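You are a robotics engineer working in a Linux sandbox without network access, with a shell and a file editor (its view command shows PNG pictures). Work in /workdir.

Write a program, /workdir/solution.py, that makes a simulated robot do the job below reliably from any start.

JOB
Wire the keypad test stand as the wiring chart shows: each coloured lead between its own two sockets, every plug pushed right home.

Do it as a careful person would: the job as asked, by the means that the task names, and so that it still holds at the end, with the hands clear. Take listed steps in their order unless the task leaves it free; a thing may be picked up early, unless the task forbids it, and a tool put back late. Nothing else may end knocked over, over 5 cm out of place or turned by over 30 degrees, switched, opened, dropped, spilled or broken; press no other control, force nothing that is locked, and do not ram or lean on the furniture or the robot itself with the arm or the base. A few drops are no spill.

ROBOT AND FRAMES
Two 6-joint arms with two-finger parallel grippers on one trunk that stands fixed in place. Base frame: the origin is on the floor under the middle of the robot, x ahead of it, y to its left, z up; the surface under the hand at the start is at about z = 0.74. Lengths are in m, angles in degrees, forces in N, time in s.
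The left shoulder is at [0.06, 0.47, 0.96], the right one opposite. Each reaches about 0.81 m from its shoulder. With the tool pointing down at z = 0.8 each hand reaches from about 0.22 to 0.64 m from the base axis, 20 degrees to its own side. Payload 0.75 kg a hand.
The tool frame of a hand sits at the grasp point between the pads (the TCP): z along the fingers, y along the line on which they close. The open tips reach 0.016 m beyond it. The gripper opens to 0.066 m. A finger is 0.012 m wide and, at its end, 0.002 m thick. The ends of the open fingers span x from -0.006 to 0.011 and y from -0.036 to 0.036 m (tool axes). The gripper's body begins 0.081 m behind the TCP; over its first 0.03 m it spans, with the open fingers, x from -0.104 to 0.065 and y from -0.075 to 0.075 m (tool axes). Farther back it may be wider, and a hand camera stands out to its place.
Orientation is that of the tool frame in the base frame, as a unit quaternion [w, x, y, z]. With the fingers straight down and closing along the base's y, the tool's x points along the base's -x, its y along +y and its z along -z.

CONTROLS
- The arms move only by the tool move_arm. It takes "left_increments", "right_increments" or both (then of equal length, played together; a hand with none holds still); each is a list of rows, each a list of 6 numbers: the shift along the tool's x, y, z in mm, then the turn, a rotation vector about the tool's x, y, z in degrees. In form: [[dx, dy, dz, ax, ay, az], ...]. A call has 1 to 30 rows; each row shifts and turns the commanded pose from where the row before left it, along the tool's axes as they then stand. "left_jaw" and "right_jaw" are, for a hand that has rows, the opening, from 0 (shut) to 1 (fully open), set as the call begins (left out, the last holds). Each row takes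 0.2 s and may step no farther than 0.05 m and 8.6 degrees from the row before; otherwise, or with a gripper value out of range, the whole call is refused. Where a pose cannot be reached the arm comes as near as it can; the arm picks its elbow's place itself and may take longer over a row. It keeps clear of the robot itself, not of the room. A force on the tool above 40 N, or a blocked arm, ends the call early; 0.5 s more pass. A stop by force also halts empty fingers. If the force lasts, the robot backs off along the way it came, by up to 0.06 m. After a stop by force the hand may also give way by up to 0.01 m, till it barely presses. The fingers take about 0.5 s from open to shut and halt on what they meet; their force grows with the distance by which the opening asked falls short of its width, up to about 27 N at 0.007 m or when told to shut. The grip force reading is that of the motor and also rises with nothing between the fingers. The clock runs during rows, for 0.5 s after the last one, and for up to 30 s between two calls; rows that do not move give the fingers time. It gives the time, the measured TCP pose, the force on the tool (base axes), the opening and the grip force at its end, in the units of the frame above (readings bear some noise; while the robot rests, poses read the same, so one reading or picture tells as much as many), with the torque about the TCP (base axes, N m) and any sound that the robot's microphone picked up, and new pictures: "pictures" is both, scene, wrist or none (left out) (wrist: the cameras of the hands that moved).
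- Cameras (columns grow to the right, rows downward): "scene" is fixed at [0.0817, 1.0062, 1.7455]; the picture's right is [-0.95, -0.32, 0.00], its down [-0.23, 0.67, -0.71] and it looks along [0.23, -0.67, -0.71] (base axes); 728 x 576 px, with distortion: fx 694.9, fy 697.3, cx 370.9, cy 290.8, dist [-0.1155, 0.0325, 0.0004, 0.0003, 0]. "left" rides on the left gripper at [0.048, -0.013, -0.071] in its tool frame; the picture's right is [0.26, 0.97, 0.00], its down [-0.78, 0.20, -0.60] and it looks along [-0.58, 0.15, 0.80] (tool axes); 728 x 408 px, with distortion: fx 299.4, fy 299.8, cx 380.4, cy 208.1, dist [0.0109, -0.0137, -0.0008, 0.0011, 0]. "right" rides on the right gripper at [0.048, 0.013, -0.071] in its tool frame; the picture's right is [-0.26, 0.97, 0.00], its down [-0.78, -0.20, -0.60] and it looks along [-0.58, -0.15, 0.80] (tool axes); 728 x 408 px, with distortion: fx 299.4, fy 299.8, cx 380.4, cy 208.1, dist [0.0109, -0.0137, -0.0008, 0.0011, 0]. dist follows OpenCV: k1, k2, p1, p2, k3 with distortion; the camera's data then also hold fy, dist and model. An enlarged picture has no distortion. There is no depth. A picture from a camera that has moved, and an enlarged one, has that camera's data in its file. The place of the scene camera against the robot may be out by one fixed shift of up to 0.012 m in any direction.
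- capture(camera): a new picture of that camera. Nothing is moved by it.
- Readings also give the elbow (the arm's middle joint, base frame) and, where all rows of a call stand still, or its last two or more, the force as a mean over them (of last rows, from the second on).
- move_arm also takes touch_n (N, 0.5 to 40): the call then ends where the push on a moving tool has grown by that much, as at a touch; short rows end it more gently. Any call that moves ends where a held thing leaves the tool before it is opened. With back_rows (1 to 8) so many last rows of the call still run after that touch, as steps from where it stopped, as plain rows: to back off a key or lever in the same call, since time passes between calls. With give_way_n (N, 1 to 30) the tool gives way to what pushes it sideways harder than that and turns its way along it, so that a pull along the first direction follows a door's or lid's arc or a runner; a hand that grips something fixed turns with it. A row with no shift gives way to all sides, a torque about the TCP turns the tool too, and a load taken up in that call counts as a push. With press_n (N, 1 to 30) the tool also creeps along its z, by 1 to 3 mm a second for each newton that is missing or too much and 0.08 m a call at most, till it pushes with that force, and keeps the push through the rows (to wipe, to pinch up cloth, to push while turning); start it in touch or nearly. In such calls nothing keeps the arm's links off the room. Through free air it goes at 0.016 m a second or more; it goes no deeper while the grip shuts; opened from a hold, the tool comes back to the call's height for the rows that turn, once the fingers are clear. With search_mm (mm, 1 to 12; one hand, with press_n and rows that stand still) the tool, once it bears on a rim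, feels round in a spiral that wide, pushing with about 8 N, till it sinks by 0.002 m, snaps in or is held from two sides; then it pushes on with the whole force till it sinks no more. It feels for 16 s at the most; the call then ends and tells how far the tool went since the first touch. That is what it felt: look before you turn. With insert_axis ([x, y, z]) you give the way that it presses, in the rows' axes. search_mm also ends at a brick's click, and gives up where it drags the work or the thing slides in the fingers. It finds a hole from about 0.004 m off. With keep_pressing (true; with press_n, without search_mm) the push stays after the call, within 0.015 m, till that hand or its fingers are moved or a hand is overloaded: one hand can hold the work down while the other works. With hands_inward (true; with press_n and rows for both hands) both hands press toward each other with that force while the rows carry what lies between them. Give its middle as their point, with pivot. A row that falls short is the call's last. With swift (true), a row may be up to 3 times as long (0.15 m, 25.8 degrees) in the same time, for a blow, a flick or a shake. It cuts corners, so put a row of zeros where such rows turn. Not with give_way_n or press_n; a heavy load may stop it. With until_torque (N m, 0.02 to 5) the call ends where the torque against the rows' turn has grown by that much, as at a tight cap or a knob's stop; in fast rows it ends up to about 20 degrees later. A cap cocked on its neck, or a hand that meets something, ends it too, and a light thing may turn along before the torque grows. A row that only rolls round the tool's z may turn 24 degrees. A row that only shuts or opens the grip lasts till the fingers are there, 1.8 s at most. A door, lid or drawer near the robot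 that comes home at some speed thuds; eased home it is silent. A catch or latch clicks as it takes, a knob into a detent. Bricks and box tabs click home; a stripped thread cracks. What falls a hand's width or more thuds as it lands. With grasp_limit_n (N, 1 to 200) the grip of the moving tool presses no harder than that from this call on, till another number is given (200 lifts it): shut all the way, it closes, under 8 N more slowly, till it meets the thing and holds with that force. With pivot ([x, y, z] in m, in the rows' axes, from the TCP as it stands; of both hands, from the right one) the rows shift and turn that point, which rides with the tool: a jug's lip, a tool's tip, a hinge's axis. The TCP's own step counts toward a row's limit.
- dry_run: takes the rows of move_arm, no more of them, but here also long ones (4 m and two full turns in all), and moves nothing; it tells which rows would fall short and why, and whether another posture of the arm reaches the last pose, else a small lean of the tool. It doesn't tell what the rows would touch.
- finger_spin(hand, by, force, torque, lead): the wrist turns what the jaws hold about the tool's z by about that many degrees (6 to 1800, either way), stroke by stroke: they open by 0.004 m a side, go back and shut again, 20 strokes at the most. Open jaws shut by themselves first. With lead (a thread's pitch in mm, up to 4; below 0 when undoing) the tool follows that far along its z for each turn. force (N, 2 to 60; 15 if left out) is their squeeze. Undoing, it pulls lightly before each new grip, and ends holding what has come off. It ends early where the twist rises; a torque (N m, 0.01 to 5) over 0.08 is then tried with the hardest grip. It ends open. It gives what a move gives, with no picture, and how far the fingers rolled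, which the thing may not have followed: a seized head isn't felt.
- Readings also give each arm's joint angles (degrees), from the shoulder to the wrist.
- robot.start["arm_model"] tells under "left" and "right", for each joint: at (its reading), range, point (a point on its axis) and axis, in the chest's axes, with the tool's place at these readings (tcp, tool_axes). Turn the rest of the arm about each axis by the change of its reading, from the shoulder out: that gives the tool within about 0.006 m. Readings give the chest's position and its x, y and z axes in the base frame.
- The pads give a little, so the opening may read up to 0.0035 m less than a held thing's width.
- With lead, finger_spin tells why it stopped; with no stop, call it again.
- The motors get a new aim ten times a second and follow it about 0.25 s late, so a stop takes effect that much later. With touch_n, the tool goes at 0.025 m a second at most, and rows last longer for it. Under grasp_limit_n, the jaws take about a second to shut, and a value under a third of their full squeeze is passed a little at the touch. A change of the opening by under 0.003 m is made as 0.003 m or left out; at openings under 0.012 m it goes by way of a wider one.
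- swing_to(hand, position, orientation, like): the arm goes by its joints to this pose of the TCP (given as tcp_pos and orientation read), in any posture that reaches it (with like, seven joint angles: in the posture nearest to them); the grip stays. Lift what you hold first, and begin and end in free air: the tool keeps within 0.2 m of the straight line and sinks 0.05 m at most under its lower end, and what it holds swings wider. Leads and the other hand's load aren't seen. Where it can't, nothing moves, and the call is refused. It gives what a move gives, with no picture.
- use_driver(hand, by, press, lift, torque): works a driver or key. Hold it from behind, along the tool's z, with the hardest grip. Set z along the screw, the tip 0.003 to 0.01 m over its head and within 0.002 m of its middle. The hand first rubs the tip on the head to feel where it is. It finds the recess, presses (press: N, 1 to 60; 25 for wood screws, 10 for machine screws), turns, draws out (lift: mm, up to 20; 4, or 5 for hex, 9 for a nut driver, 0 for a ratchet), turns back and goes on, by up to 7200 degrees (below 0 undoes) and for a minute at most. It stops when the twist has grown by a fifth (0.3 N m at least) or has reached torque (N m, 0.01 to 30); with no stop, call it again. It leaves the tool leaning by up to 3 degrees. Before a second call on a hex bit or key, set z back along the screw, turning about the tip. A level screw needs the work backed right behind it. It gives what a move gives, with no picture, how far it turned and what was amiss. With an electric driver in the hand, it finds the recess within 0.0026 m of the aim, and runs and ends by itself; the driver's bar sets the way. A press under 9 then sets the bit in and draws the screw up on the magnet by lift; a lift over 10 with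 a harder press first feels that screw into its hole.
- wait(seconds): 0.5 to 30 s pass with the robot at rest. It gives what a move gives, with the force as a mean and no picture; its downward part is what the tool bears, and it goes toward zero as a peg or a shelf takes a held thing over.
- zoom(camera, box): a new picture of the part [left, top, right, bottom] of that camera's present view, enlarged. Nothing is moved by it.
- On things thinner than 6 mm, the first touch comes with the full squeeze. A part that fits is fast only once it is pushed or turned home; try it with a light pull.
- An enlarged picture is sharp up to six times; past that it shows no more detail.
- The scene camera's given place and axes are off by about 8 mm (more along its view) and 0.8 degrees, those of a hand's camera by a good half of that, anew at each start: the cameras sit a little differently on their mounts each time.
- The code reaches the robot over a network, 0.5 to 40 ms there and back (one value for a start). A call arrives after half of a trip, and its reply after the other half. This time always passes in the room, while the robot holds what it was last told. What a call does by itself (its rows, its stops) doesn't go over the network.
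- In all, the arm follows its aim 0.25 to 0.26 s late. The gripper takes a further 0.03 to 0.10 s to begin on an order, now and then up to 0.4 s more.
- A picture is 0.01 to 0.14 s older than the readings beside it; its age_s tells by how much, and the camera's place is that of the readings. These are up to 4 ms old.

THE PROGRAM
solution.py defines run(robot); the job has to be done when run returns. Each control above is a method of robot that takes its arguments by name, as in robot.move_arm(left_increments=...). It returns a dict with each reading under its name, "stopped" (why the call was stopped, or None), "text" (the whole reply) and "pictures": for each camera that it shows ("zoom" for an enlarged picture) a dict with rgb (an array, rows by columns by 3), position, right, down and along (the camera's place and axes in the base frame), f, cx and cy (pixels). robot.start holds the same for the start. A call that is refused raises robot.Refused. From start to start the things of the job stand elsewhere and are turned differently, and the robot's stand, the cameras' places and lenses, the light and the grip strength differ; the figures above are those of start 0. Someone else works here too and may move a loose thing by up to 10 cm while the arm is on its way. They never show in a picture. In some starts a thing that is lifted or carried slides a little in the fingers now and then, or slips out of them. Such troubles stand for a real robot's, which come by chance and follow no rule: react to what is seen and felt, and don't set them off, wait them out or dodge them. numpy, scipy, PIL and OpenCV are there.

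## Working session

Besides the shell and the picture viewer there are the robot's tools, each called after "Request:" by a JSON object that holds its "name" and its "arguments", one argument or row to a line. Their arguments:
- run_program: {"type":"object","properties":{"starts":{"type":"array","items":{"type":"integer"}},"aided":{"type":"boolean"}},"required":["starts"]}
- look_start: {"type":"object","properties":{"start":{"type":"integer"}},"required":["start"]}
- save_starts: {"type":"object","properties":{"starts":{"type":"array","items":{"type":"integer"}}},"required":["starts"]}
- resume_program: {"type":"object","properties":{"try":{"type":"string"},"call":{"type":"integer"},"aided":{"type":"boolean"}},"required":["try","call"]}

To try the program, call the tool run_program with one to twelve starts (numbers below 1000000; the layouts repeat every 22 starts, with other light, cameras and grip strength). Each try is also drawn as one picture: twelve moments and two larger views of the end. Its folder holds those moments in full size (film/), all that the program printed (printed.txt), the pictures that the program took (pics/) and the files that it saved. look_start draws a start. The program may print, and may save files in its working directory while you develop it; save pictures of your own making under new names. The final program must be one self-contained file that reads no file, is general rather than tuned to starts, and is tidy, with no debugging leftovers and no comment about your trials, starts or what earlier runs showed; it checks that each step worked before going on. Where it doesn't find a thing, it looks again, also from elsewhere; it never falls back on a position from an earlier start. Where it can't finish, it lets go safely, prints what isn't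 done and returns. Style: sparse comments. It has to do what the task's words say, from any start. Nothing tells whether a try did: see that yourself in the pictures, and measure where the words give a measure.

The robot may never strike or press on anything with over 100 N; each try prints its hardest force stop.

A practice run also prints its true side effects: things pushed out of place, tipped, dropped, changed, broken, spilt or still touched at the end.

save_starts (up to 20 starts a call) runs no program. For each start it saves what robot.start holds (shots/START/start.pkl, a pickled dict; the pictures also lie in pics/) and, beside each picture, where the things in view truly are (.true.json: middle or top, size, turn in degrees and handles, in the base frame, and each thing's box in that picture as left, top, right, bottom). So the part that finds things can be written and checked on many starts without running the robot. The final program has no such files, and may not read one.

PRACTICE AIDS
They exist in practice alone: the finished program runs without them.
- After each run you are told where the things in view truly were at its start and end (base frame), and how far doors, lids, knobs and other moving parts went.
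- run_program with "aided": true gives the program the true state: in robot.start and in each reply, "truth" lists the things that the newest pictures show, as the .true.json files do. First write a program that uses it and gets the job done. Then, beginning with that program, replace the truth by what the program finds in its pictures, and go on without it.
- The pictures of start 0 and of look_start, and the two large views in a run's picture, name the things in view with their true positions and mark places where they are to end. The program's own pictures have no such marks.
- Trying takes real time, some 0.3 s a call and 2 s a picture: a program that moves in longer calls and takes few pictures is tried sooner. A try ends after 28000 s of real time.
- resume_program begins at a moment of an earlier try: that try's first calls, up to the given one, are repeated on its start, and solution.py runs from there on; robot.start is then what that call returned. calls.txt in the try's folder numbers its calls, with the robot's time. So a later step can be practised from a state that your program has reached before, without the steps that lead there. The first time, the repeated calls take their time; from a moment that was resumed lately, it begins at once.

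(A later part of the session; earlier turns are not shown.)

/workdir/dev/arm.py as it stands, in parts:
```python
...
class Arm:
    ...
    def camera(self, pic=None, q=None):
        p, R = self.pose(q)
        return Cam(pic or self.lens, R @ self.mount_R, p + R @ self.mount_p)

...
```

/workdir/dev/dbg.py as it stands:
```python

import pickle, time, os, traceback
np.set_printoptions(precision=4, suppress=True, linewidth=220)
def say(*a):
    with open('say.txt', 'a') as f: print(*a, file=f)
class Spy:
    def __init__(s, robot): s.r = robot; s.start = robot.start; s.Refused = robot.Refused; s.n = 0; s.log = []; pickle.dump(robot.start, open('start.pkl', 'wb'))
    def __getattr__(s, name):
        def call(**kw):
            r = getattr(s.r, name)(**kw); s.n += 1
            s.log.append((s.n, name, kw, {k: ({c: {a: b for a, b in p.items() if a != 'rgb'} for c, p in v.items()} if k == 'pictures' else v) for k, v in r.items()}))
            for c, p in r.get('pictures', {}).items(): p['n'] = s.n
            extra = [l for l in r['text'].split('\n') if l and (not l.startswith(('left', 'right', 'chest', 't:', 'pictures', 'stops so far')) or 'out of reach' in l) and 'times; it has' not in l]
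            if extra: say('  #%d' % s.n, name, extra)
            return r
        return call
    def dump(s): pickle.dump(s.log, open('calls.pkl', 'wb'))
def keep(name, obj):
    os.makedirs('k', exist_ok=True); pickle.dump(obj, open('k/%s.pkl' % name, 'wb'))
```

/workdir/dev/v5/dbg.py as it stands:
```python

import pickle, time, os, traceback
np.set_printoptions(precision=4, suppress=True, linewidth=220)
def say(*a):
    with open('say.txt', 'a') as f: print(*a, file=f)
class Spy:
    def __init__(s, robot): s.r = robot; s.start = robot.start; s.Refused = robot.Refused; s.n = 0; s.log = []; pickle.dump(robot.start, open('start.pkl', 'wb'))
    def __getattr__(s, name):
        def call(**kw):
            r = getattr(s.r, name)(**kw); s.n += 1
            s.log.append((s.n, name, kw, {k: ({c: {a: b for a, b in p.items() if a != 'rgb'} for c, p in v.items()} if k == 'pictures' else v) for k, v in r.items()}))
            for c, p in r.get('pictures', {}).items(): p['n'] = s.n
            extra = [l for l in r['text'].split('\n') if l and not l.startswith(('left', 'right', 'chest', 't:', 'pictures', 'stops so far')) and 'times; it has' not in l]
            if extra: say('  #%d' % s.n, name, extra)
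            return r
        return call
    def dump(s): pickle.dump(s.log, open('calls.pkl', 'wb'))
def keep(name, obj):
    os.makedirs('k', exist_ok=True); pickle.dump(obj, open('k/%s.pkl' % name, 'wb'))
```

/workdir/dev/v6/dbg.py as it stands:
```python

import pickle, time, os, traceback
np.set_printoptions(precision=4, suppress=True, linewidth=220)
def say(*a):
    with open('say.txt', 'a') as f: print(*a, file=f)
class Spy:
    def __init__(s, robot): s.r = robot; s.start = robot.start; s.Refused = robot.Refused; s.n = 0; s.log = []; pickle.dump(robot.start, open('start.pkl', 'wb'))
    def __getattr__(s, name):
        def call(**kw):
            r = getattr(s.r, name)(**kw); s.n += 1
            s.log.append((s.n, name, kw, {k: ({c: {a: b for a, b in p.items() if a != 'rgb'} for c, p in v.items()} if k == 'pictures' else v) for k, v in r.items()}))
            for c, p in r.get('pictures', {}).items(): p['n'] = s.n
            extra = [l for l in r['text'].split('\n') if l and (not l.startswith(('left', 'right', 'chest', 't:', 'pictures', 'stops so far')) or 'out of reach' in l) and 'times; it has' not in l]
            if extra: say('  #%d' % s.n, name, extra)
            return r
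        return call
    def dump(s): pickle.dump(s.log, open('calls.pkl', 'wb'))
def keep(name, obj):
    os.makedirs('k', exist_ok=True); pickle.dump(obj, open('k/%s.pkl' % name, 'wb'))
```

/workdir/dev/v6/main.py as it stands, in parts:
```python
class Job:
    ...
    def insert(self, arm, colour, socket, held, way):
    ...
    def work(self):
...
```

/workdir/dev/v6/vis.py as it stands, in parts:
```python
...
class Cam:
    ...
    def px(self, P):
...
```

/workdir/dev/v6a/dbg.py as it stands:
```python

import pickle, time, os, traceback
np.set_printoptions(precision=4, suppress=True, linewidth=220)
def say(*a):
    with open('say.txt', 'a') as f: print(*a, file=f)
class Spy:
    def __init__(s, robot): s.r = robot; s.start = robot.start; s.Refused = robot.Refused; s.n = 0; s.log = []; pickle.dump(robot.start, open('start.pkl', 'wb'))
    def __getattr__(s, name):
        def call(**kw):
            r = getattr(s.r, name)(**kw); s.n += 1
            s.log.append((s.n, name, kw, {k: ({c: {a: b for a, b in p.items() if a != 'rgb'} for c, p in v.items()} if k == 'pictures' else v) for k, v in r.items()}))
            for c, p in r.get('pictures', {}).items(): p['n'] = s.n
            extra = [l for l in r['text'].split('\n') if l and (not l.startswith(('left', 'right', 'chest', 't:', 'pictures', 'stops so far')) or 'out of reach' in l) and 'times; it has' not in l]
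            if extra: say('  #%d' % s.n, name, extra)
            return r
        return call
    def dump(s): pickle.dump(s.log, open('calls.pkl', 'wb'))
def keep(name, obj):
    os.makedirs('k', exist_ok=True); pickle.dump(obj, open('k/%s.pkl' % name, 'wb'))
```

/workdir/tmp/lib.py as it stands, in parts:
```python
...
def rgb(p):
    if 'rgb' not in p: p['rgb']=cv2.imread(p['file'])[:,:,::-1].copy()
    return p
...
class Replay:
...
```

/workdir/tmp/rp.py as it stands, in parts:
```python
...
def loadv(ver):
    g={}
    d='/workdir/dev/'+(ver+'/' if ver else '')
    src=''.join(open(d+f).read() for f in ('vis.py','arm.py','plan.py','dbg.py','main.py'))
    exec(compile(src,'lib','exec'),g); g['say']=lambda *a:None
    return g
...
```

```bash
cd /workdir && cat > tmp/s56.py <<'E'
import sys; sys.path.insert(0,'/workdir/tmp')
from rp import *
run=sys.argv[1]; g=loadv(sys.argv[2]); r=Replay(run,stop=int(sys.argv[3])); r.dump=lambda:None
job=g['Job'](r); S=g['SOCKETS']; out=[]
orig=g['Job'].sight
def sight(self,arm,socket,held,pic=None):
    res=orig(self,arm,socket,held,pic)
    if pic is not None and not res[1]:
        cam=arm.camera(res[0]); wide=arm.camera(pic)
        print(r.n,socket,'q',np.degrees(arm.q).round(),[ (re,(g['socket_shift'](c,socket,re)[0]*1000).round(1),round(float(g['socket_shift'](c,socket,re)[1]),2)) for c,re in ((cam,0.02),(wide,0.02))])
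        if len(out)<2:
            for c in (wide,cam):
                im=c.rgb.copy()
                for s in S:
                    a=np.linspace(0,6.3,30); cv2.polylines(im,[np.clip(c.px(s+0.008*np.stack([0*a,np.cos(a),np.sin(a)],1)),-9000,9000).astype(np.int32)],False,(255,0,255),1)
                out.append(im)
    return res
g['Job'].sight=sight
try: job.work()
except Done: pass
cv2.imwrite('/workdir/tmp/o.png',np.hstack(out)[:,:,::-1])
E
python tmp/s56.py 020_start56 v6 50
```

```text
37 0 q [ 32.  27. 111. -20.  29.  54.] [(0.02, array([ 0. , 11.6, -4.4]), 0.55), (0.02, array([ 0. , 11.6, -4.4]), 0.58)]
39 0 q [ 31.  27. 110. -16.  31.  49.] [(0.02, array([ 0. , 12. , -6.4]), 0.54), (0.02, array([ 0. , 11.2, -7.2]), 0.56)]
41 0 q [ 31.  27. 110. -16.  31.  49.] [(0.02, array([  0. ,  13.6, -10.4]), 0.56), (0.02, array([  0. ,  12.4, -11.2]), 0.56)]
43 0 q [ 32.  27. 109. -15.  33.  48.] [(0.02, array([ 0. ,  9.6, -4.8]), 0.56), (0.02, array([ 0. ,  3.6, -3.6]), 0.58)]
45 0 q [ 31.  27. 110. -15.  31.  49.] [(0.02, array([ 0. ,  8.8, -8.8]), 0.56), (0.02, array([ 0. ,  6.4, -9.6]), 0.6)]
47 0 q [ 30.  27. 110. -15.  32.  47.] [(0.02, array([ 0., 20., -8.]), 0.56), (0.02, array([ 0. , 18.4, -8.8]), 0.55)]Traceback (most recent call last):
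  File "/workdir/tmp/s56.py", line 21, in <module>
    cv2.imwrite('/workdir/tmp/o.png',np.hstack(out)[:,:,::-1])
                                     ~~~~~~~~~^^^^^
    return _nx.concatenate(arrs, 1, dtype=dtype, casting=casting)
           ~~~~~~~~~~~~~~~^^^^^^^^^^^^^^^^^^^^^^^^^^^^^^^^^^^^^^^
ValueError: all the input array dimensions except for the concatenation axis must match exactly, but along dimension 0, the array at index 0 has size 408 and the array at index 1 has size 409
```

View /workdir/tmp/o.png

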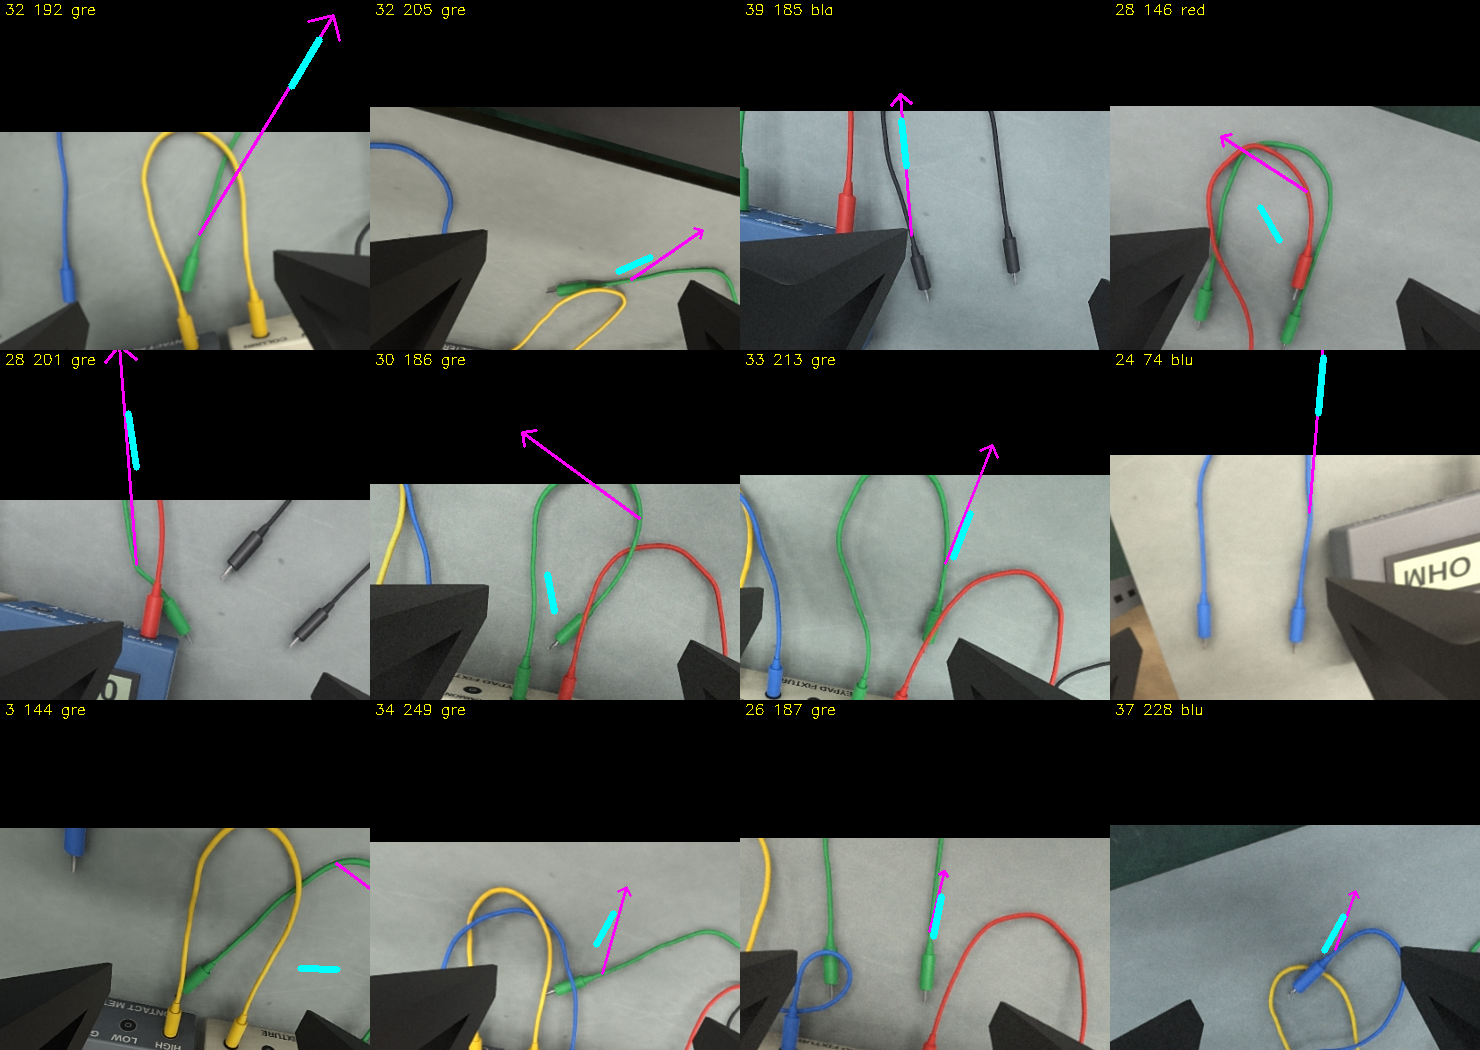

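```bash
cd /workdir && cat tmp/s56.py && wc -l dev/*.py && ls
```

```text
import sys; sys.path.insert(0,'/workdir/tmp')
from rp import *
run=sys.argv[1]; g=loadv(sys.argv[2]); r=Replay(run,stop=int(sys.argv[3])); r.dump=lambda:None
job=g['Job'](r); S=g['SOCKETS']; out=[]
orig=g['Job'].sight
def sight(self,arm,socket,held,pic=None):
    res=orig(self,arm,socket,held,pic)
    if pic is not None and not res[1]:
        cam=arm.camera(res[0]); wide=arm.camera(pic)
        print(r.n,socket,'q',np.degrees(arm.q).round(),[ (re,(g['socket_shift'](c,socket,re)[0]*1000).round(1),round(float(g['socket_shift'](c,socket,re)[1]),2)) for c,re in ((cam,0.02),(wide,0.02))])
        if len(out)<2:
            for c in (wide,cam):
                im=c.rgb.copy()
                for s in S:
                    a=np.linspace(0,6.3,30); cv2.polylines(im,[np.clip(c.px(s+0.008*np.stack([0*a,np.cos(a),np.sin(a)],1)),-9000,9000).astype(np.int32)],False,(255,0,255),1)
                out.append(im)
    return res
g['Job'].sight=sight
try: job.work()
except Done: pass
cv2.imwrite('/workdir/tmp/o.png',np.hstack(out)[:,:,::-1])
   238 dev/arm.py
    84 dev/base.py
    20 dev/dbg.py
     6 dev/final.py
  1552 dev/final_solution.py
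   699 dev/main.py
   136 dev/main1.py
    93 dev/plan.py
   104 dev/probe_old.py
    30 dev/t.py
    39 dev/test2.py
    30 dev/test2head.py
   535 dev/vis.py
  3566 total
__pycache__
dev
pics
runs
shots
solution.py
start0
tmp
```

```bash
cd /workdir && cat dev/main.py
```

```text
class Job:
    def __init__(self, robot):
        self.stand = np.array([0.5, 0.07, TABLE_Z, 0])
        self.arms = [Arm(robot, name, self.stand) for name in ('left', 'right')]
        self.out, self.holding = set(self.arms), None
        self.views, self.wiring, self.reaches = [], {}, {}
        self.lying, self.false, self.under, self.caught = {colour: [] for colour in COLOURS}, [], set(), set()
        self.plugged, self.firm, self.home = set(), set(), set()
        self.attempts, self.tries, self.tows, self.troubles = Counter(), Counter(), Counter(), {}

    def use(self, arm):
        for other in [a for a in self.arms if a in self.out and a is not arm]:
            other.forget()
            other.move((np.array([0.28, 0.38 * other.side, 1.0]) - self.stand[:3], tool_axes()), step=0.048)
        self.out = {arm}
        return arm

    # Finding the stand, the chart and the plugs

    def refit(self):
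        """Fits the stand's place and the arms' joint offsets to all views of the sockets so far."""
        def errors(x):
            self.stand[:] = x[:4]
            for arm, offset in zip(self.arms, x[4:].reshape(2, 6)):
                arm.offset = offset.copy()
            e = [[(x[2] - TABLE_Z) / 0.003, x[3] / 3], (x[4:].reshape(2, 6) / np.radians([0.5, 0.5, 0.5, 2.5, 2.5, 2.5])).ravel()]
            for arm, q, seen, angle in self.views:
                cam = arm.camera(q=q)
                e += [(cam.p - seen.p) / 0.0015, rotation_vector(cam.R @ seen.R.T) / angle]
            return np.concatenate(e)
        for arm in self.arms:
            arm.forget()
        x = np.concatenate([self.stand] + [arm.offset for arm in self.arms])
        for _ in range(12):
            J, e = approx_fprime(x, errors, 1e-6), errors(x)
            weight = (1 + (e / 2) ** 2) ** -0.25
            step = np.linalg.lstsq(J * weight[:, None], e * weight, rcond=None)[0]
            x = x - step
            if abs(J @ step).max() < 0.05:
                break
        errors(x)
        say('refit', self.stand, [np.degrees(a.offset).round(2).tolist() for a in self.arms], 'last', (errors(x)[-6:] * ([1.5] * 3 + [np.degrees(self.views[-1][3])] * 3)).round(1), _)

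    def socket_view(self, arm, pose):
        arm.forget()
        pic = arm.move(pose, jaw=0, step=0.048, rest=2, look=True)
        found = find_sockets(arm.camera(pic))
        say('found', list(found))
        if len(found) < 7:
            return False
        cam, error = pose_from_sockets(arm.camera(pic), found)
        if error > 2:
            return False
        ids = sorted(found)
        zooms = [arm.zoom(SOCKETS[group], 22, cam) for group in (ids[:len(ids) // 2], ids[len(ids) // 2:])]
        cam, count = fit_rings(cam, [(z, arm.unhidden(z)) for z in zooms], ids, SOCKETS[ids].mean(0), [0.01] * 3 + [0.1] * 3)
        if count < 150:
            return False
        self.views.append((arm, arm.q, cam, 0.007))
        self.refit()
        return True

    def calibrate(self, arm):
        s = self.use(arm).side
        for y, z, opening in ((0.13, 0.24, 0.04), (0.05, 0.3, 0.034), (0.2, 0.3, 0.046)):
            arm.move(([-0.1, s * y, z], tool_axes(-14 * s, 45)), jaw=opening, step=0.048)
            if arm.calibrate_mount(arm.picture([215, 80, 535, 260])):
                break
        else:
            raise Failed('the %s camera could not be calibrated' % arm.name)
        agreeing = 0
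        for x, y, z, yaw, tilt in SOCKET_VIEWS:
            pose = [x, s * y, z], tool_axes(-s * yaw, tilt)
            if strain(arm, *pose) < np.inf and self.socket_view(arm, pose):
                agreeing = sum(a is arm and np.linalg.norm(a.camera(q=q).p - cam.p) < 0.008 for a, q, cam, _ in self.views)
                if agreeing >= 2:
                    return
        if not agreeing:
            raise Failed('the sockets were not found')

    def read_wiring(self, arm):
        for x, y, z, tilt in ((-0.13, 0.06, 0.4, 46), (-0.08, 0.0, 0.38, 44), (-0.1, 0.12, 0.36, 52)):
            self.use(arm).move(([x, arm.side * y, z], tool_axes(-10 * arm.side, tilt)), jaw=0, step=0.048)
            wiring = read_chart(arm.camera(arm.zoom([[0.25, 0.3, 0.21], [0.25, -0.32, 0.21]], 10)))
            say('wiring', wiring)
            if wiring:
                return wiring
        raise Failed('the wiring chart could not be read')

    def table_mask(self, arm, cam):
        usable = arm.unhidden(cam.pic)
        for lo, hi in STAND_BOXES + [plug_box(s) for s in self.plugged]:
            corners = np.array([[x, y, max(z, 0)] for x in (lo[0], hi[0]) for y in (lo[1], hi[1]) for z in (lo[2], hi[2])])
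            cv2.fillConvexPoly(usable, cv2.convexHull(np.clip(cam.px(corners), -9000, 9000).round().astype(np.int32)), 0)
        return usable

    def plugs_in(self, arm, pic, colour, centre, reach):
        cam = arm.camera(pic)
        usable = self.table_mask(arm, cam)
        x, y = centre[:2]
        grid = table_grid(max(x - reach, -0.32), min(x + reach, 0.2), max(y - reach, -0.49), y + reach)
        found = [f for f in find_plugs(cam, colour, grid, usable) if -0.44 < f[1][1] < 0.5 and on_table(cam, usable, *f[1:])]
        say('   plugs', colour, [(round(f[0], 2), f[1][:2].round(3).tolist(), round(heading(f[2]))) for f in found])
        return [(score, c + axis * BODY_L / 2, axis) for score, c, axis in found
                if score > 0.75 and all(np.linalg.norm(c - f) > 0.02 for k, f in self.false if k == colour)]

    def look_down(self, centre, arm=None):
        def options():
            for a in [arm] if arm else self.arms:
                for tilt in (0, -15, 12, 24):
                    R = tool_axes(0, tilt)
                    pose = np.r_[centre[:2], 0] - R @ [-0.075, 0, 0.2], R
                    yield min(strain(a, *pose), 50 - tilt) + (tilt + 15) / 20 + 2 * (a not in self.out), a, pose
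        _, arm, pose = min(options(), key=lambda o: o[0])
        self.use(arm).forget()
        return arm, arm.move(pose, jaw=0.066, step=0.048, rest=1, look=True)

    def overview(self, centre, colours, arm=None):
        arm, pic = self.look_down(centre, arm)
        return {colour: self.plugs_in(arm, pic, colour, centre, 0.26) for colour in colours}

    def survey(self, arm, places):
        for y in places:
            for colour, found in self.overview(np.array([-0.08, y]), COLOURS, arm).items():
                self.lying[colour] = distinct(self.lying[colour] + found)[:2]

    def find_crossings(self):
        bends = {c: np.mean([origin - axis * 0.13 for _, origin, axis in plugs], 0) for c, plugs in self.lying.items() if plugs}
        for a, b in combinations(bends, 2):
            if (abs(bends[a] - bends[b]) < [0.15, 0.11, 1]).all():
                arm, pic = self.look_down([max(bends[a][0], bends[b][0]) - 0.015, (bends[a][1] + bends[b][1]) / 2])
                lower = lower_lead(pic['rgb'], self.table_mask(arm, arm.camera(pic)), (a, b))
                say('crossing', a, b, 'lower', lower, 'call', arm.robot.n)
                if lower:
                    self.under.add((lower, a if lower == b else b))

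    def open_sockets(self, colour):
        return [s for s in sorted(self.wiring) if self.wiring[s] == colour and s not in self.plugged]

    def other_plugs(self, colour):
        return [plug for c in COLOURS if c != colour and self.open_sockets(c) for plug in self.lying[c]]

    def search(self, colour):
        wanted = len(self.open_sockets(colour))
        known = [origin - axis * BODY_L / 2 for _, origin, axis in self.lying[colour]]
        last = np.mean(known, 0)[:2] if known else np.array([-0.08, SOCKET_Y[self.open_sockets(colour)].mean()])
        elsewhere = sorted((p for p in SWEEP if np.linalg.norm(p - last) > 0.04), key=lambda p: np.linalg.norm(p - last))
        found = []
        for k, place in enumerate([last] + elsewhere):
            found = distinct(self.overview(place, [colour])[colour] + found)[:wanted]
            sure = sum(f[0] > 0.95 for f in found)
            if sure == wanted or (sure and k >= 2) or (found and k >= 4):
                break
        self.lying[colour] = found
        return found

    def follow(self, colour, origin, axis):
        arm, pic = self.look_down(origin - axis * 0.075)
        found = self.plugs_in(arm, pic, colour, origin, 0.06)
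        _, origin, axis = min(found, key=lambda f: np.linalg.norm(f[1] - origin), default=(0, origin, axis))
        cam = arm.camera(pic)
        usable = self.table_mask(arm, cam)
        return origin, trace_cord(cam, usable, colour, origin, axis), cam, foreign(cam.rgb, colour, 1.1) * usable

    def pinned(self, colour, origin, axis, socket):
        """Whether the cord runs under a finished lead that it would drag along to this socket."""
        ys = origin[1] - axis[1] * np.array([0, 0.14])
        for other in COLOURS:
            ends = SOCKET_Y[[s for s in self.plugged if self.wiring[s] == other]]
            far = len(ends) == 2 and abs(ends - SOCKET_Y[socket]).min() > 0.1
            if far and ys.min() < ends.max() + 0.04 and ys.max() > ends.min() - 0.04:
                _, cord, cam, _ = self.follow(colour, origin, axis)
                mask = opened(colour_mask(cam.rgb, other, 0.4) > 0.9, 2)
                say('   pinned?', other, last_cover(cam, cord, mask))
                if last_cover(cam, cord, mask) > BODY_L + 0.012:
                    return True
        return False

    # Choosing

    def reach(self, arm, socket, tilt):
        near = frozenset(s for s in self.plugged if abs(s - socket) == 1)
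        if (arm, socket, tilt, near) not in self.reaches:
            self.reaches[arm, socket, tilt, near] = best_roll(arm, nominal_hold(tilt), socket, near)
        return self.reaches[arm, socket, tilt, near]

    def ways(self, origin, axis, socket):
        out = []
        for arm in self.arms:
            for tilt in TILTS:
                cost = pick_cost(arm, origin, axis, tilt, self.plugged) + 0.5 * self.attempts[socket, arm, tilt]
                if cost < np.inf:
                    out += [(cost + self.reach(arm, socket, tilt)[0], arm, tilt, True), (cost + DETOUR, arm, tilt, False)]
        return sorted(out, key=lambda w: w[0])

    def stranded(self, colour, plugs):
        """The plug that no hand can take, or that its mate would drag against the stand's corner."""
        for _, origin, axis in sorted(plugs, key=lambda f: abs(f[1][1])):
            beside = len(plugs) == 2 and origin[0] > 0 and abs(origin[1]) < 0.33
            if beside or not self.ways(origin, axis, self.open_sockets(colour)[0]):
                return origin, axis
        return None

    def anchors(self, colour):
        return [SOCKETS[s] - FORWARD * 0.045 for s in self.plugged if self.wiring[s] == colour]

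    def pinches(self, cord, cam, others, cover):
        for stretch in cord[3:28:2]:
            if stretch.shown and stretch.point[0] > -0.24:
                way = 1 if stretch.axis[0] > -0.2 else -1
                crowd = covered(cam, others, stretch.point, stretch.axis, (-0.008, 0.009), 0.015, UP)
                for arm, tilt in product(self.arms, (8, 20)):
                    cost = pick_cost(arm, *pinch(stretch.point, way * stretch.axis, tilt), self.plugged)
                    cost = 0.5 * cost + 0.02 * tilt + 0.3 * (arm not in self.out)
                    if cost < np.inf:
                        yield cost + 15 * crowd + 10 * stretch.back + 6 * (stretch.back < cover + 0.015), stretch, way, arm, tilt

    def tow_plans(self, colour, origin, cord, cam, others):
        cover, lengths = last_cover(cam, cord, others), (0.05, 0.08, 0.11, 0.14, 0.18, 0.22)
        pulls = np.array([turn('z', angle) @ FORWARD * far for far in lengths for angle in range(60, 301, 15)])
        for first, stretch, way, arm, tilt in sorted(self.pinches(cord, cam, others, cover), key=lambda p: p[0])[:4]:
            targets, need, plans = stretch.point + pulls, max(0.05, (cover + 0.02) * (stretch.back > cover)), []
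            for target, end, scrapes in zip(targets, *trail(stretch, targets, origin * [1, 1, 0] + UP * CORD_R)):
                slack = all(np.linalg.norm(target - a) < 0.3 - stretch.back for a in self.anchors(colour))
                if slack and PLATFORM[0] + 0.035 - self.stand[0] < target[0] < -0.08:
                    axis = unit(end - target)
                    cost = (8 * covered(cam, others, end, axis, (-0.01, 0.04), 0.02, UP)
                            + 40 * max(0, need - np.linalg.norm(end - origin)) + 6 * scrapes + 40 * max(0, end[0] + 0.06)
                            + (heading(axis) / 70) ** 2 + 3 * np.linalg.norm(target - stretch.point))
                    plans.append((first + cost, target, end + UP * (BODY_R - CORD_R), axis))
            for cost, target, end, axis in sorted(plans, key=lambda p: p[0])[:8]:
                after = min([w[0] for w in self.ways(end, axis, self.open_sockets(colour)[0])] + [12])
                cost += 0.3 * after + 0.3 * pick_cost(arm, *pinch(target, way * axis, tilt), self.plugged)
                if cost < np.inf:
                    last = grip_pose(*pinch(target, way * axis, tilt))
                    yield cost, arm, stretch.point, way * stretch.axis, tilt, last, (1, end, axis)

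    def tangle(self, plugs, k, socket, sockets):
        other = plugs[1 - k][1]
        end = dragged(other, socket)
        buried = np.linalg.norm(end - other) > 0.02 and any(abs(SOCKET_Y[s] - end[1]) < 0.05 for s in self.plugged)
        passes = (SOCKET_Y[socket] - other[1]) * (1 - 2 * k) < 0.01
        return 3 * buried + 2 * passes + 1.5 * (socket != sockets[k])

    def choose(self, colour, plugs):
        sockets, options = self.open_sockets(colour), []
        left = frame(unit(sum(f[2] for f in plugs) + FORWARD * 0.1))[:, 1]
        plugs = sorted(plugs, key=lambda f: -f[1] @ left)
        for k, (score, origin, axis) in enumerate(plugs):
            for socket in sockets:
                extra = 5 * np.linalg.norm(origin - SOCKETS[socket]) + 5 * max(0, 1.15 - score)
                extra += self.tangle(plugs, k, socket, sockets) if len(plugs) == 2 else 0
                for cost, *way in self.ways(origin, axis, socket)[:1]:
                    options.append((0.3 * cost + extra, origin, axis, socket, *way))
        say('   options', [(round(float(o[0]), 2), o[1][:2].round(3).tolist(), o[3], o[4].name, o[5], o[6]) for o in options])
        return min(options, key=lambda o: o[0])[1:]

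    def next_colour(self):
        def cost(colour):
            ys = SOCKET_Y[[s for s in self.wiring if self.wiring[s] == colour]]
            covers = sum(np.clip((0.045 - abs(o[1] - ys).min()) / 0.02, 0, 1) + 0.6 * (ys.min() - 0.02 < o[1] < ys.max() + 0.02)
                         for _, o, _ in self.other_plugs(colour))
            hidden = sum(score < 1.1 for score, _, _ in self.lying[colour])
            buried = any(lower == colour and self.open_sockets(upper) for lower, upper in self.under)
            return 6 * buried + covers + 0.4 * hidden + 0.8 * (self.arms[int(ys.mean() + self.stand[1] < 0.03)] not in self.out)
< truncated lines 267-408 >
...FORWARD, tilt, self.plugged), 100)
            return crowd + taut + direct + posture + 3 * np.linalg.norm(spot - start)
        low, high = sorted((start[1], SOCKET_Y[socket]))
        spot = min(np.array([*product((-0.08, -0.12, -0.16), np.arange(low - 0.06, high + 0.07, 0.03), [BODY_R])]), key=cost)
        pose = grip_pose(spot, FORWARD, tilt)
        say('   set down', spot, cost(spot))
        self.carry(arm, *way, shifted(pose, UP * (CARRY_Z - 0.01)))
        self.lying[colour] = [(1, spot, FORWARD)]
        self.lower(arm, pose)

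    def held_plug(self, arm, zoom, colour, held):
        self.check_hold(arm)
        cam, usable = arm.in_hand(zoom), arm.unhidden(zoom)
        fit = fit_plug(cam, colour, guesses(*held, HELD), [0.004, 0.0007, 0.003, 0.025, 0.12], usable)
        say('   held', held[0] * 1000, held[1], '->', fit.origin * 1000, fit.axis, fit.count, '%.2f' % fit.share)
        if fit.count < 35 or fit.share < 0.5:
            raise Failed('the %s plug sits badly in the fingers' % colour)
        if draped(cam, usable, colour, fit.origin, fit.axis):
            raise Failed('another cord hangs on the %s plug' % colour)
        return fit.origin, fit.axis

    def sight(self, arm, socket, held, pic=None):
        p, R = arm.pose()
        zoom = arm.zoom([p + R @ (held[0] - held[1] * (BODY_L + 0.012)), SOCKETS[socket] + [0, 0, 0.008]], 24)
        cam, views = arm.camera(zoom), [(zoom, arm.unhidden(zoom))]
        shift, score = socket_shift(cam, socket, 0.01 if pic else 0.003)
        sigma = [0.004 if pic else 0.001, 0.003, 0.003] + [0.008] * 3
        cam, count = fit_rings(cam.at(cam.R, cam.p - shift), views, [socket], SOCKETS[socket], sigma)
        say('   shift', shift * 1000, '%.2f' % score, count)
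        if score < (0.4 if pic else 0.3) or count < 35:
            return zoom, False
        if pic:
            which = [s for s in range(11) if abs(SOCKET_Y[s] - SOCKET_Y[socket]) < 0.16]
            cam = fit_rings(cam, views + [(pic, arm.unhidden(pic))], which, SOCKETS[socket], [0.002] * 3 + [0.008] * 3)[0]
            self.views.append((arm, arm.q, cam, 0.015))
        arm.stands_at(cam)
        return zoom, True

    def tip(self, arm, held, socket):
        p, R = arm.pose()
        tip = p + R @ (held[0] + held[1] * PIN_L) - SOCKETS[socket]
        say('      tip', (tip * 1000).round(1), np.degrees(R @ held[1])[1:].round(1), 'F', arm.force, arm.heard, [(t['centre'], t['yaw'], t['tilt']) for t in arm.reply.get('truth', []) if t['name'].endswith('plug') and t['centre'][2] > 0.765 and t['centre'][0] > self.stand[0] - 0.05 and abs(t['centre'][1] - self.stand[1] - SOCKET_Y[socket]) < 0.02])
        return tip

    def stroke(self, arm, held, pose, lag, force, aside, twist=0):
        """Aims so far beyond the pose that the soft joints deliver this force along the socket's axis."""
        to_base, q = turn('z', self.stand[3]) @ arm.twist.T, arm.joints(*pose, arm.q)[0]
        _, R, J = arm.fk(q + arm.offset)
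        wrench = np.r_[to_base @ np.r_[force, aside], np.cross(R @ held[0], to_base @ FORWARD * force) + UP * twist]
        arm.shove(q + lag + J.T @ wrench / STIFFNESS)

    def push_home(self, arm, held, socket, roll, lag, strokes=STROKES):
        """Pushes harder and harder until the plug snaps in, and then once more."""
        trim, arm.heard = np.array([0, -2.]), ''
        tip = self.tip(arm, held, socket)
        for force, y, z in strokes:
            snapped, on_rim = 'snap' in arm.heard, tip[0] < 0.003 and force > (10 if arm.force[0] < -12 else 15)
            if on_rim or tip[0] > PIN_L + 0.005 or abs(tip[1:]).max() > 0.006:
                break
            aside = np.clip(-1500 * tip[1:], -3, 3) + [y, z]
            pose = socket_pose(held, socket, roll, min(tip[0], PIN_L) + 0.002)
            self.stroke(arm, held, pose, lag, force, aside + trim, -0.09 * y)
            say('   push', force, y, z, 't', arm.reply['t'], trim)
            if not arm.reply['stopped']:
                trim = np.clip(trim + 0.6 * (arm.force[1:] + aside - [1.5 * arm.side, 0]), -8, 8)
            tip = self.tip(arm, held, socket)
            if snapped:
                break
        depth = min(tip[0], PIN_L)
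        self.stroke(arm, held, socket_pose(held, socket, roll, depth), lag, 0, [0, 0])
        say('   rest', self.tip(arm, held, socket))
        if 'snap' in arm.heard and depth > 0.006:
            self.firm.add(socket)
        return depth

    def pull_out(self, arm, held, socket, roll, lag, tilt):
        arm.heard = ''
        for force in (8, 14, 19, 23, 26):
            self.stroke(arm, held, socket_pose(held, socket, roll, 0.006), lag, -force, [0, 0])
            say('   PULL OUT', force)
            if self.tip(arm, held, socket)[0] < 0:
                self.check_hold(arm)
                self.plugged.discard(socket)
                self.holding = self.wiring[socket], tilt
                clear = socket_pose(held, socket, roll, -0.045)
                self.set_down(arm, socket, [clear, shifted(clear, UP * 0.03)])
                return self.caught.add(self.wiring[socket])
        self.stroke(arm, held, socket_pose(held, socket, roll, PIN_L), lag, 0, [0, 0])
        self.let_go(arm)

    def bring(self, arm, way, pose):
        arrival = [shifted(pose, [-0.008, 0, 0.035]), pose]
        self.carry(arm, *way, *arrival)
        for height in (0.1, 0.14, None):
            p, R = arm.pose()
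            behind = (p - pose[0]) * [0, 1, 0]
            if abs(behind[1]) < 0.013:
                return
            say('SNAG', behind, arm.force)
            if not height:
                raise Failed('the lead is caught')
            # A loop that hangs on the plug slides off its tail once the plug is ahead of the loop's sockets.
            slack = unit(behind) * 0.07
            detour = [slack + [-0.02, 0, 0.04], slack + [0, 0, height], slack + [0.07, 0, height],
                      [0.07, 0, height] - slack / 3, [0, 0, height]]
            self.carry(arm, *[shifted(pose, by) for by in detour], *arrival)

    def insert(self, arm, colour, socket, held, way):
        roll, misses = best_roll(arm, held, socket, self.plugged)[1], 0

        def at(depth):
            return shifted(socket_pose(held, socket, roll, depth), AIMS[misses])
        self.bring(arm, way, at(-0.032))
        for aside in (0, 0, 0.004, -0.004, 0, 0.007):
            pic = arm.creep(shifted(peephole(arm, held, socket, at(-0.021)), [0, aside, 0]), look=True)
            zoom, seen = self.sight(arm, socket, held, pic)
            held = self.held_plug(arm, zoom, colour, held)
            say('   first', self.tip(arm, held, socket))
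            if socket_cost(arm, held, socket, roll, self.plugged) == np.inf:
                cost, roll = best_roll(arm, held, socket, self.plugged)
                if cost == np.inf:
                    raise Failed('the %s plug cannot be put in as it is held' % colour)
                arm.move(at(-0.032), step=0.008)
            elif seen:
                arm.creep(at(-0.009))
                held = self.held_plug(arm, self.sight(arm, socket, held)[0], colour, held)
                for depth in (-0.004, -0.0025, -0.002, -0.0016, -0.0012):
                    arm.creep(at(depth), step=0.004, rest=0)
                    if abs(self.tip(arm, held, socket) - AIMS[misses])[1:].max() < 0.0007 and depth > -0.003:
                        break
                lag = arm.aim - arm.q
                arm.creep(at(0.0035), step=0.003, rest=0)
                if self.push_home(arm, held, socket, roll, lag) > 0.006:
                    self.plugged.add(socket)
                    self.let_go(arm)
                    return self.refit()
                say('MISS')
                misses = (misses + 1) % len(AIMS)
                self.carry(arm, shifted(at(-0.012), [0, 0, 0.003]), shifted(at(-0.032), [0, 0, 0.004]))
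        raise Failed('the %s plug would not go into its socket' % colour)

    def wire(self, colour):
        plugs = self.search(colour)
        if not plugs:
            self.false = []
            for socket in self.open_sockets(colour):
                self.make_sure(socket)
            raise Failed('no loose %s plug was found' % colour)
        if plug := self.stranded(colour, plugs):
            return self.tow(colour, *plug)
        origin, axis, socket, arm, tilt, direct = self.choose(colour, plugs)
        may_tow = self.tows[colour] < 2 or (self.tows[colour] + self.tries[colour]) % 3 > 0
        if may_tow and (colour in self.caught or self.pinned(colour, origin, axis, socket)):
            return self.tow(colour, origin, axis)
        held, way = self.pick(arm, colour, origin, axis, tilt, may_tow)
        if not held:
            return
        self.attempts[socket, arm, tilt] += 1
        self.lying[colour] = [(score, dragged(o, socket), a) for score, o, a in plugs if o is not origin]
        self.false = []
        try:
            if not direct:
                self.tries[colour] += 1
                return self.set_down(arm, socket, way[1:])
            self.insert(arm, colour, socket, held, way[1:])
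        except Failed:
            say('PUT BACK')
            if self.holding:
                self.caught.add(colour)
                self.lying[colour] = plugs
                self.put_back(arm, way)
            raise
        self.tows[colour] = 0
        if socket not in self.firm:
            self.make_sure(socket)

    # Checking

    def make_sure(self, socket):
        """Looks at the plug in this socket and pushes it again until no gap is left. Returns whether it is home."""
        colour = self.wiring[socket]
        ways = [(self.reach(a, socket, t)[0] + ((t - 17) / 15) ** 2 + (a not in self.out), a, t) for a in self.arms for t in TILTS]
        pushes = 0
        for cost, arm, tilt in sorted(ways, key=lambda w: w[0])[:5]:
            if cost == np.inf:
                break
            held, roll = nominal_hold(tilt), self.reach(arm, socket, tilt)[1]
            pose = socket_pose(held, socket, roll, PIN_L)
            self.use(arm).forget()
            far = np.linalg.norm(arm.pose()[0] - backed(pose, HOVER)[0]) > 0.12
            arm.move(*[backed(pose, d) for d in (0.09, HOVER)[not far:]], jaw=0.04, rest=1)
            zoom = arm.zoom(SOCKETS[socket] + [[0.005, 0, 0.008], [-0.055, 0, 0]], 24)
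            cam, usable = arm.camera(zoom), arm.unhidden(zoom)
            fit = fit_plug(cam, colour, guesses(SOCKETS[socket], FORWARD, SEATED), [0.004, 0.004, 0.002, 0.04, 0.02], usable)
            gap, contrast = plug_gap(cam, usable, fit.origin, fit.axis)
            say('   seated', socket, colour, arm.name, tilt, fit.count, '%.2f' % fit.share, ((fit.origin - SOCKETS[socket]) * 1000).round(1), fit.axis.round(3), 'gap %.1f %.2f' % (gap * 1000, contrast), 'call', arm.robot.n)
            if fit.count < 40 or fit.share < 0.45:
                if socket_shift(cam, socket, 0.006)[1] > 0.6:
                    self.plugged.discard(socket)
                    self.firm.discard(socket)
                    return False
                continue
            self.plugged.add(socket)
            gap, sharp = max(gap, 0) if contrast > 0.15 else 0, contrast > 0.15 and fit.share > 0.8
            if socket in self.firm and gap < (0.0007 if sharp else 0.003):
                return True
            arm.shift = SOCKETS[socket] - FORWARD * gap - fit.origin
            pose = socket_pose(held, socket, roll, PIN_L - gap)
            arm.creep(backed(pose, 0.016), jaw=0.024, step=0.012, rest=0)
            arm.creep(pose, step=0.006, rest=0)
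            lag = arm.aim - arm.q
            arm.send(STILL, jaw=0)
            say('   regrip', arm.opening)
            if 0.009 < arm.opening < 0.0142:
                if pushes >= 2 and socket not in self.firm and gap > 0.0013:
                    self.tries[colour] += 1
                    return self.pull_out(arm, held, socket, roll, lag, tilt)
                light = socket in self.firm and not pushes and gap < 0.002
                self.firm.discard(socket)
                self.push_home(arm, held, socket, roll, lag, STROKES[1:5] if light else STROKES)
                if gap < (0.002 if light else 0.0013) and contrast > 0.15:
                    self.firm.add(socket)
                pushes += 1
            self.let_go(arm)
        return False

    def wire_all(self):
        while colour := self.next_colour():
            say('=====', colour, self.open_sockets(colour), 'call', self.arms[0].robot.n)
            self.attempt(self.wire, colour)
            say(self.arms[0].robot.dump() or '')
            if sum(self.tries.values()) > 11: say(1 / 0)

    def attempt(self, step, what):
        try:
            return step(what)
        except (Failed, ValueError, cv2.error) as trouble:
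            say('TROUBLE', trouble, '' if isinstance(trouble, Failed) else traceback.format_exc())
            colour = self.wiring.get(what, what)
            self.tries[colour] += 1
            self.troubles[colour] = trouble
            self.get_clear()

    def get_clear(self):
        for arm in self.out:
            p, R = arm.pose()
            if self.holding and p[0] < -0.06:
                with suppress(Failed):
                    arm.move((np.r_[p[:2], 0.03], R), step=0.01)
            for _ in range(2):
                with suppress(Failed):
                    self.let_go(arm)
                    break

    def work(self):
        left, right = self.arms
        self.calibrate(right)
        self.survey(right, (-0.05, -0.19, -0.33))
        self.calibrate(left)
        self.wiring = self.read_wiring(left)
        self.survey(left, (0.38, 0.23, 0.09))
        self.find_crossings()
        say('lying', {c: [(round(s, 2), (o[:2] * 1000).round().tolist(), round(heading(a))) for s, o, a in v] for c, v in self.lying.items()})
        for _ in range(3):
            self.wire_all()
            say('===== check', 'call', self.arms[0].robot.n)
            self.home = {s for s in sorted(self.plugged, reverse=right in self.out) if self.attempt(self.make_sure, s)}
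            if self.home == set(self.wiring):
                return

    def report(self):
        say('DONE', sorted(self.home), self.tries)
        if not self.wiring:
            print('Not done: no lead has been wired.')
        for socket in sorted(set(self.wiring) - self.home):
            colour = self.wiring[socket]
            why = self.troubles.get(colour, 'it could not be confirmed')
            print('Not done: the %s plug for socket %d from the left is not home (%s).' % (colour, socket + 1, why))

def run(robot):
    robot = Spy(robot); say('')
    job = Job(robot)
    try:
        job.work()
    except Exception as trouble:
        say(traceback.format_exc())
        print('Stopped early:', trouble)
        job.get_clear()
    with suppress(Failed):
        job.use(None)
    job.report()
    say(robot.dump() or '')
```

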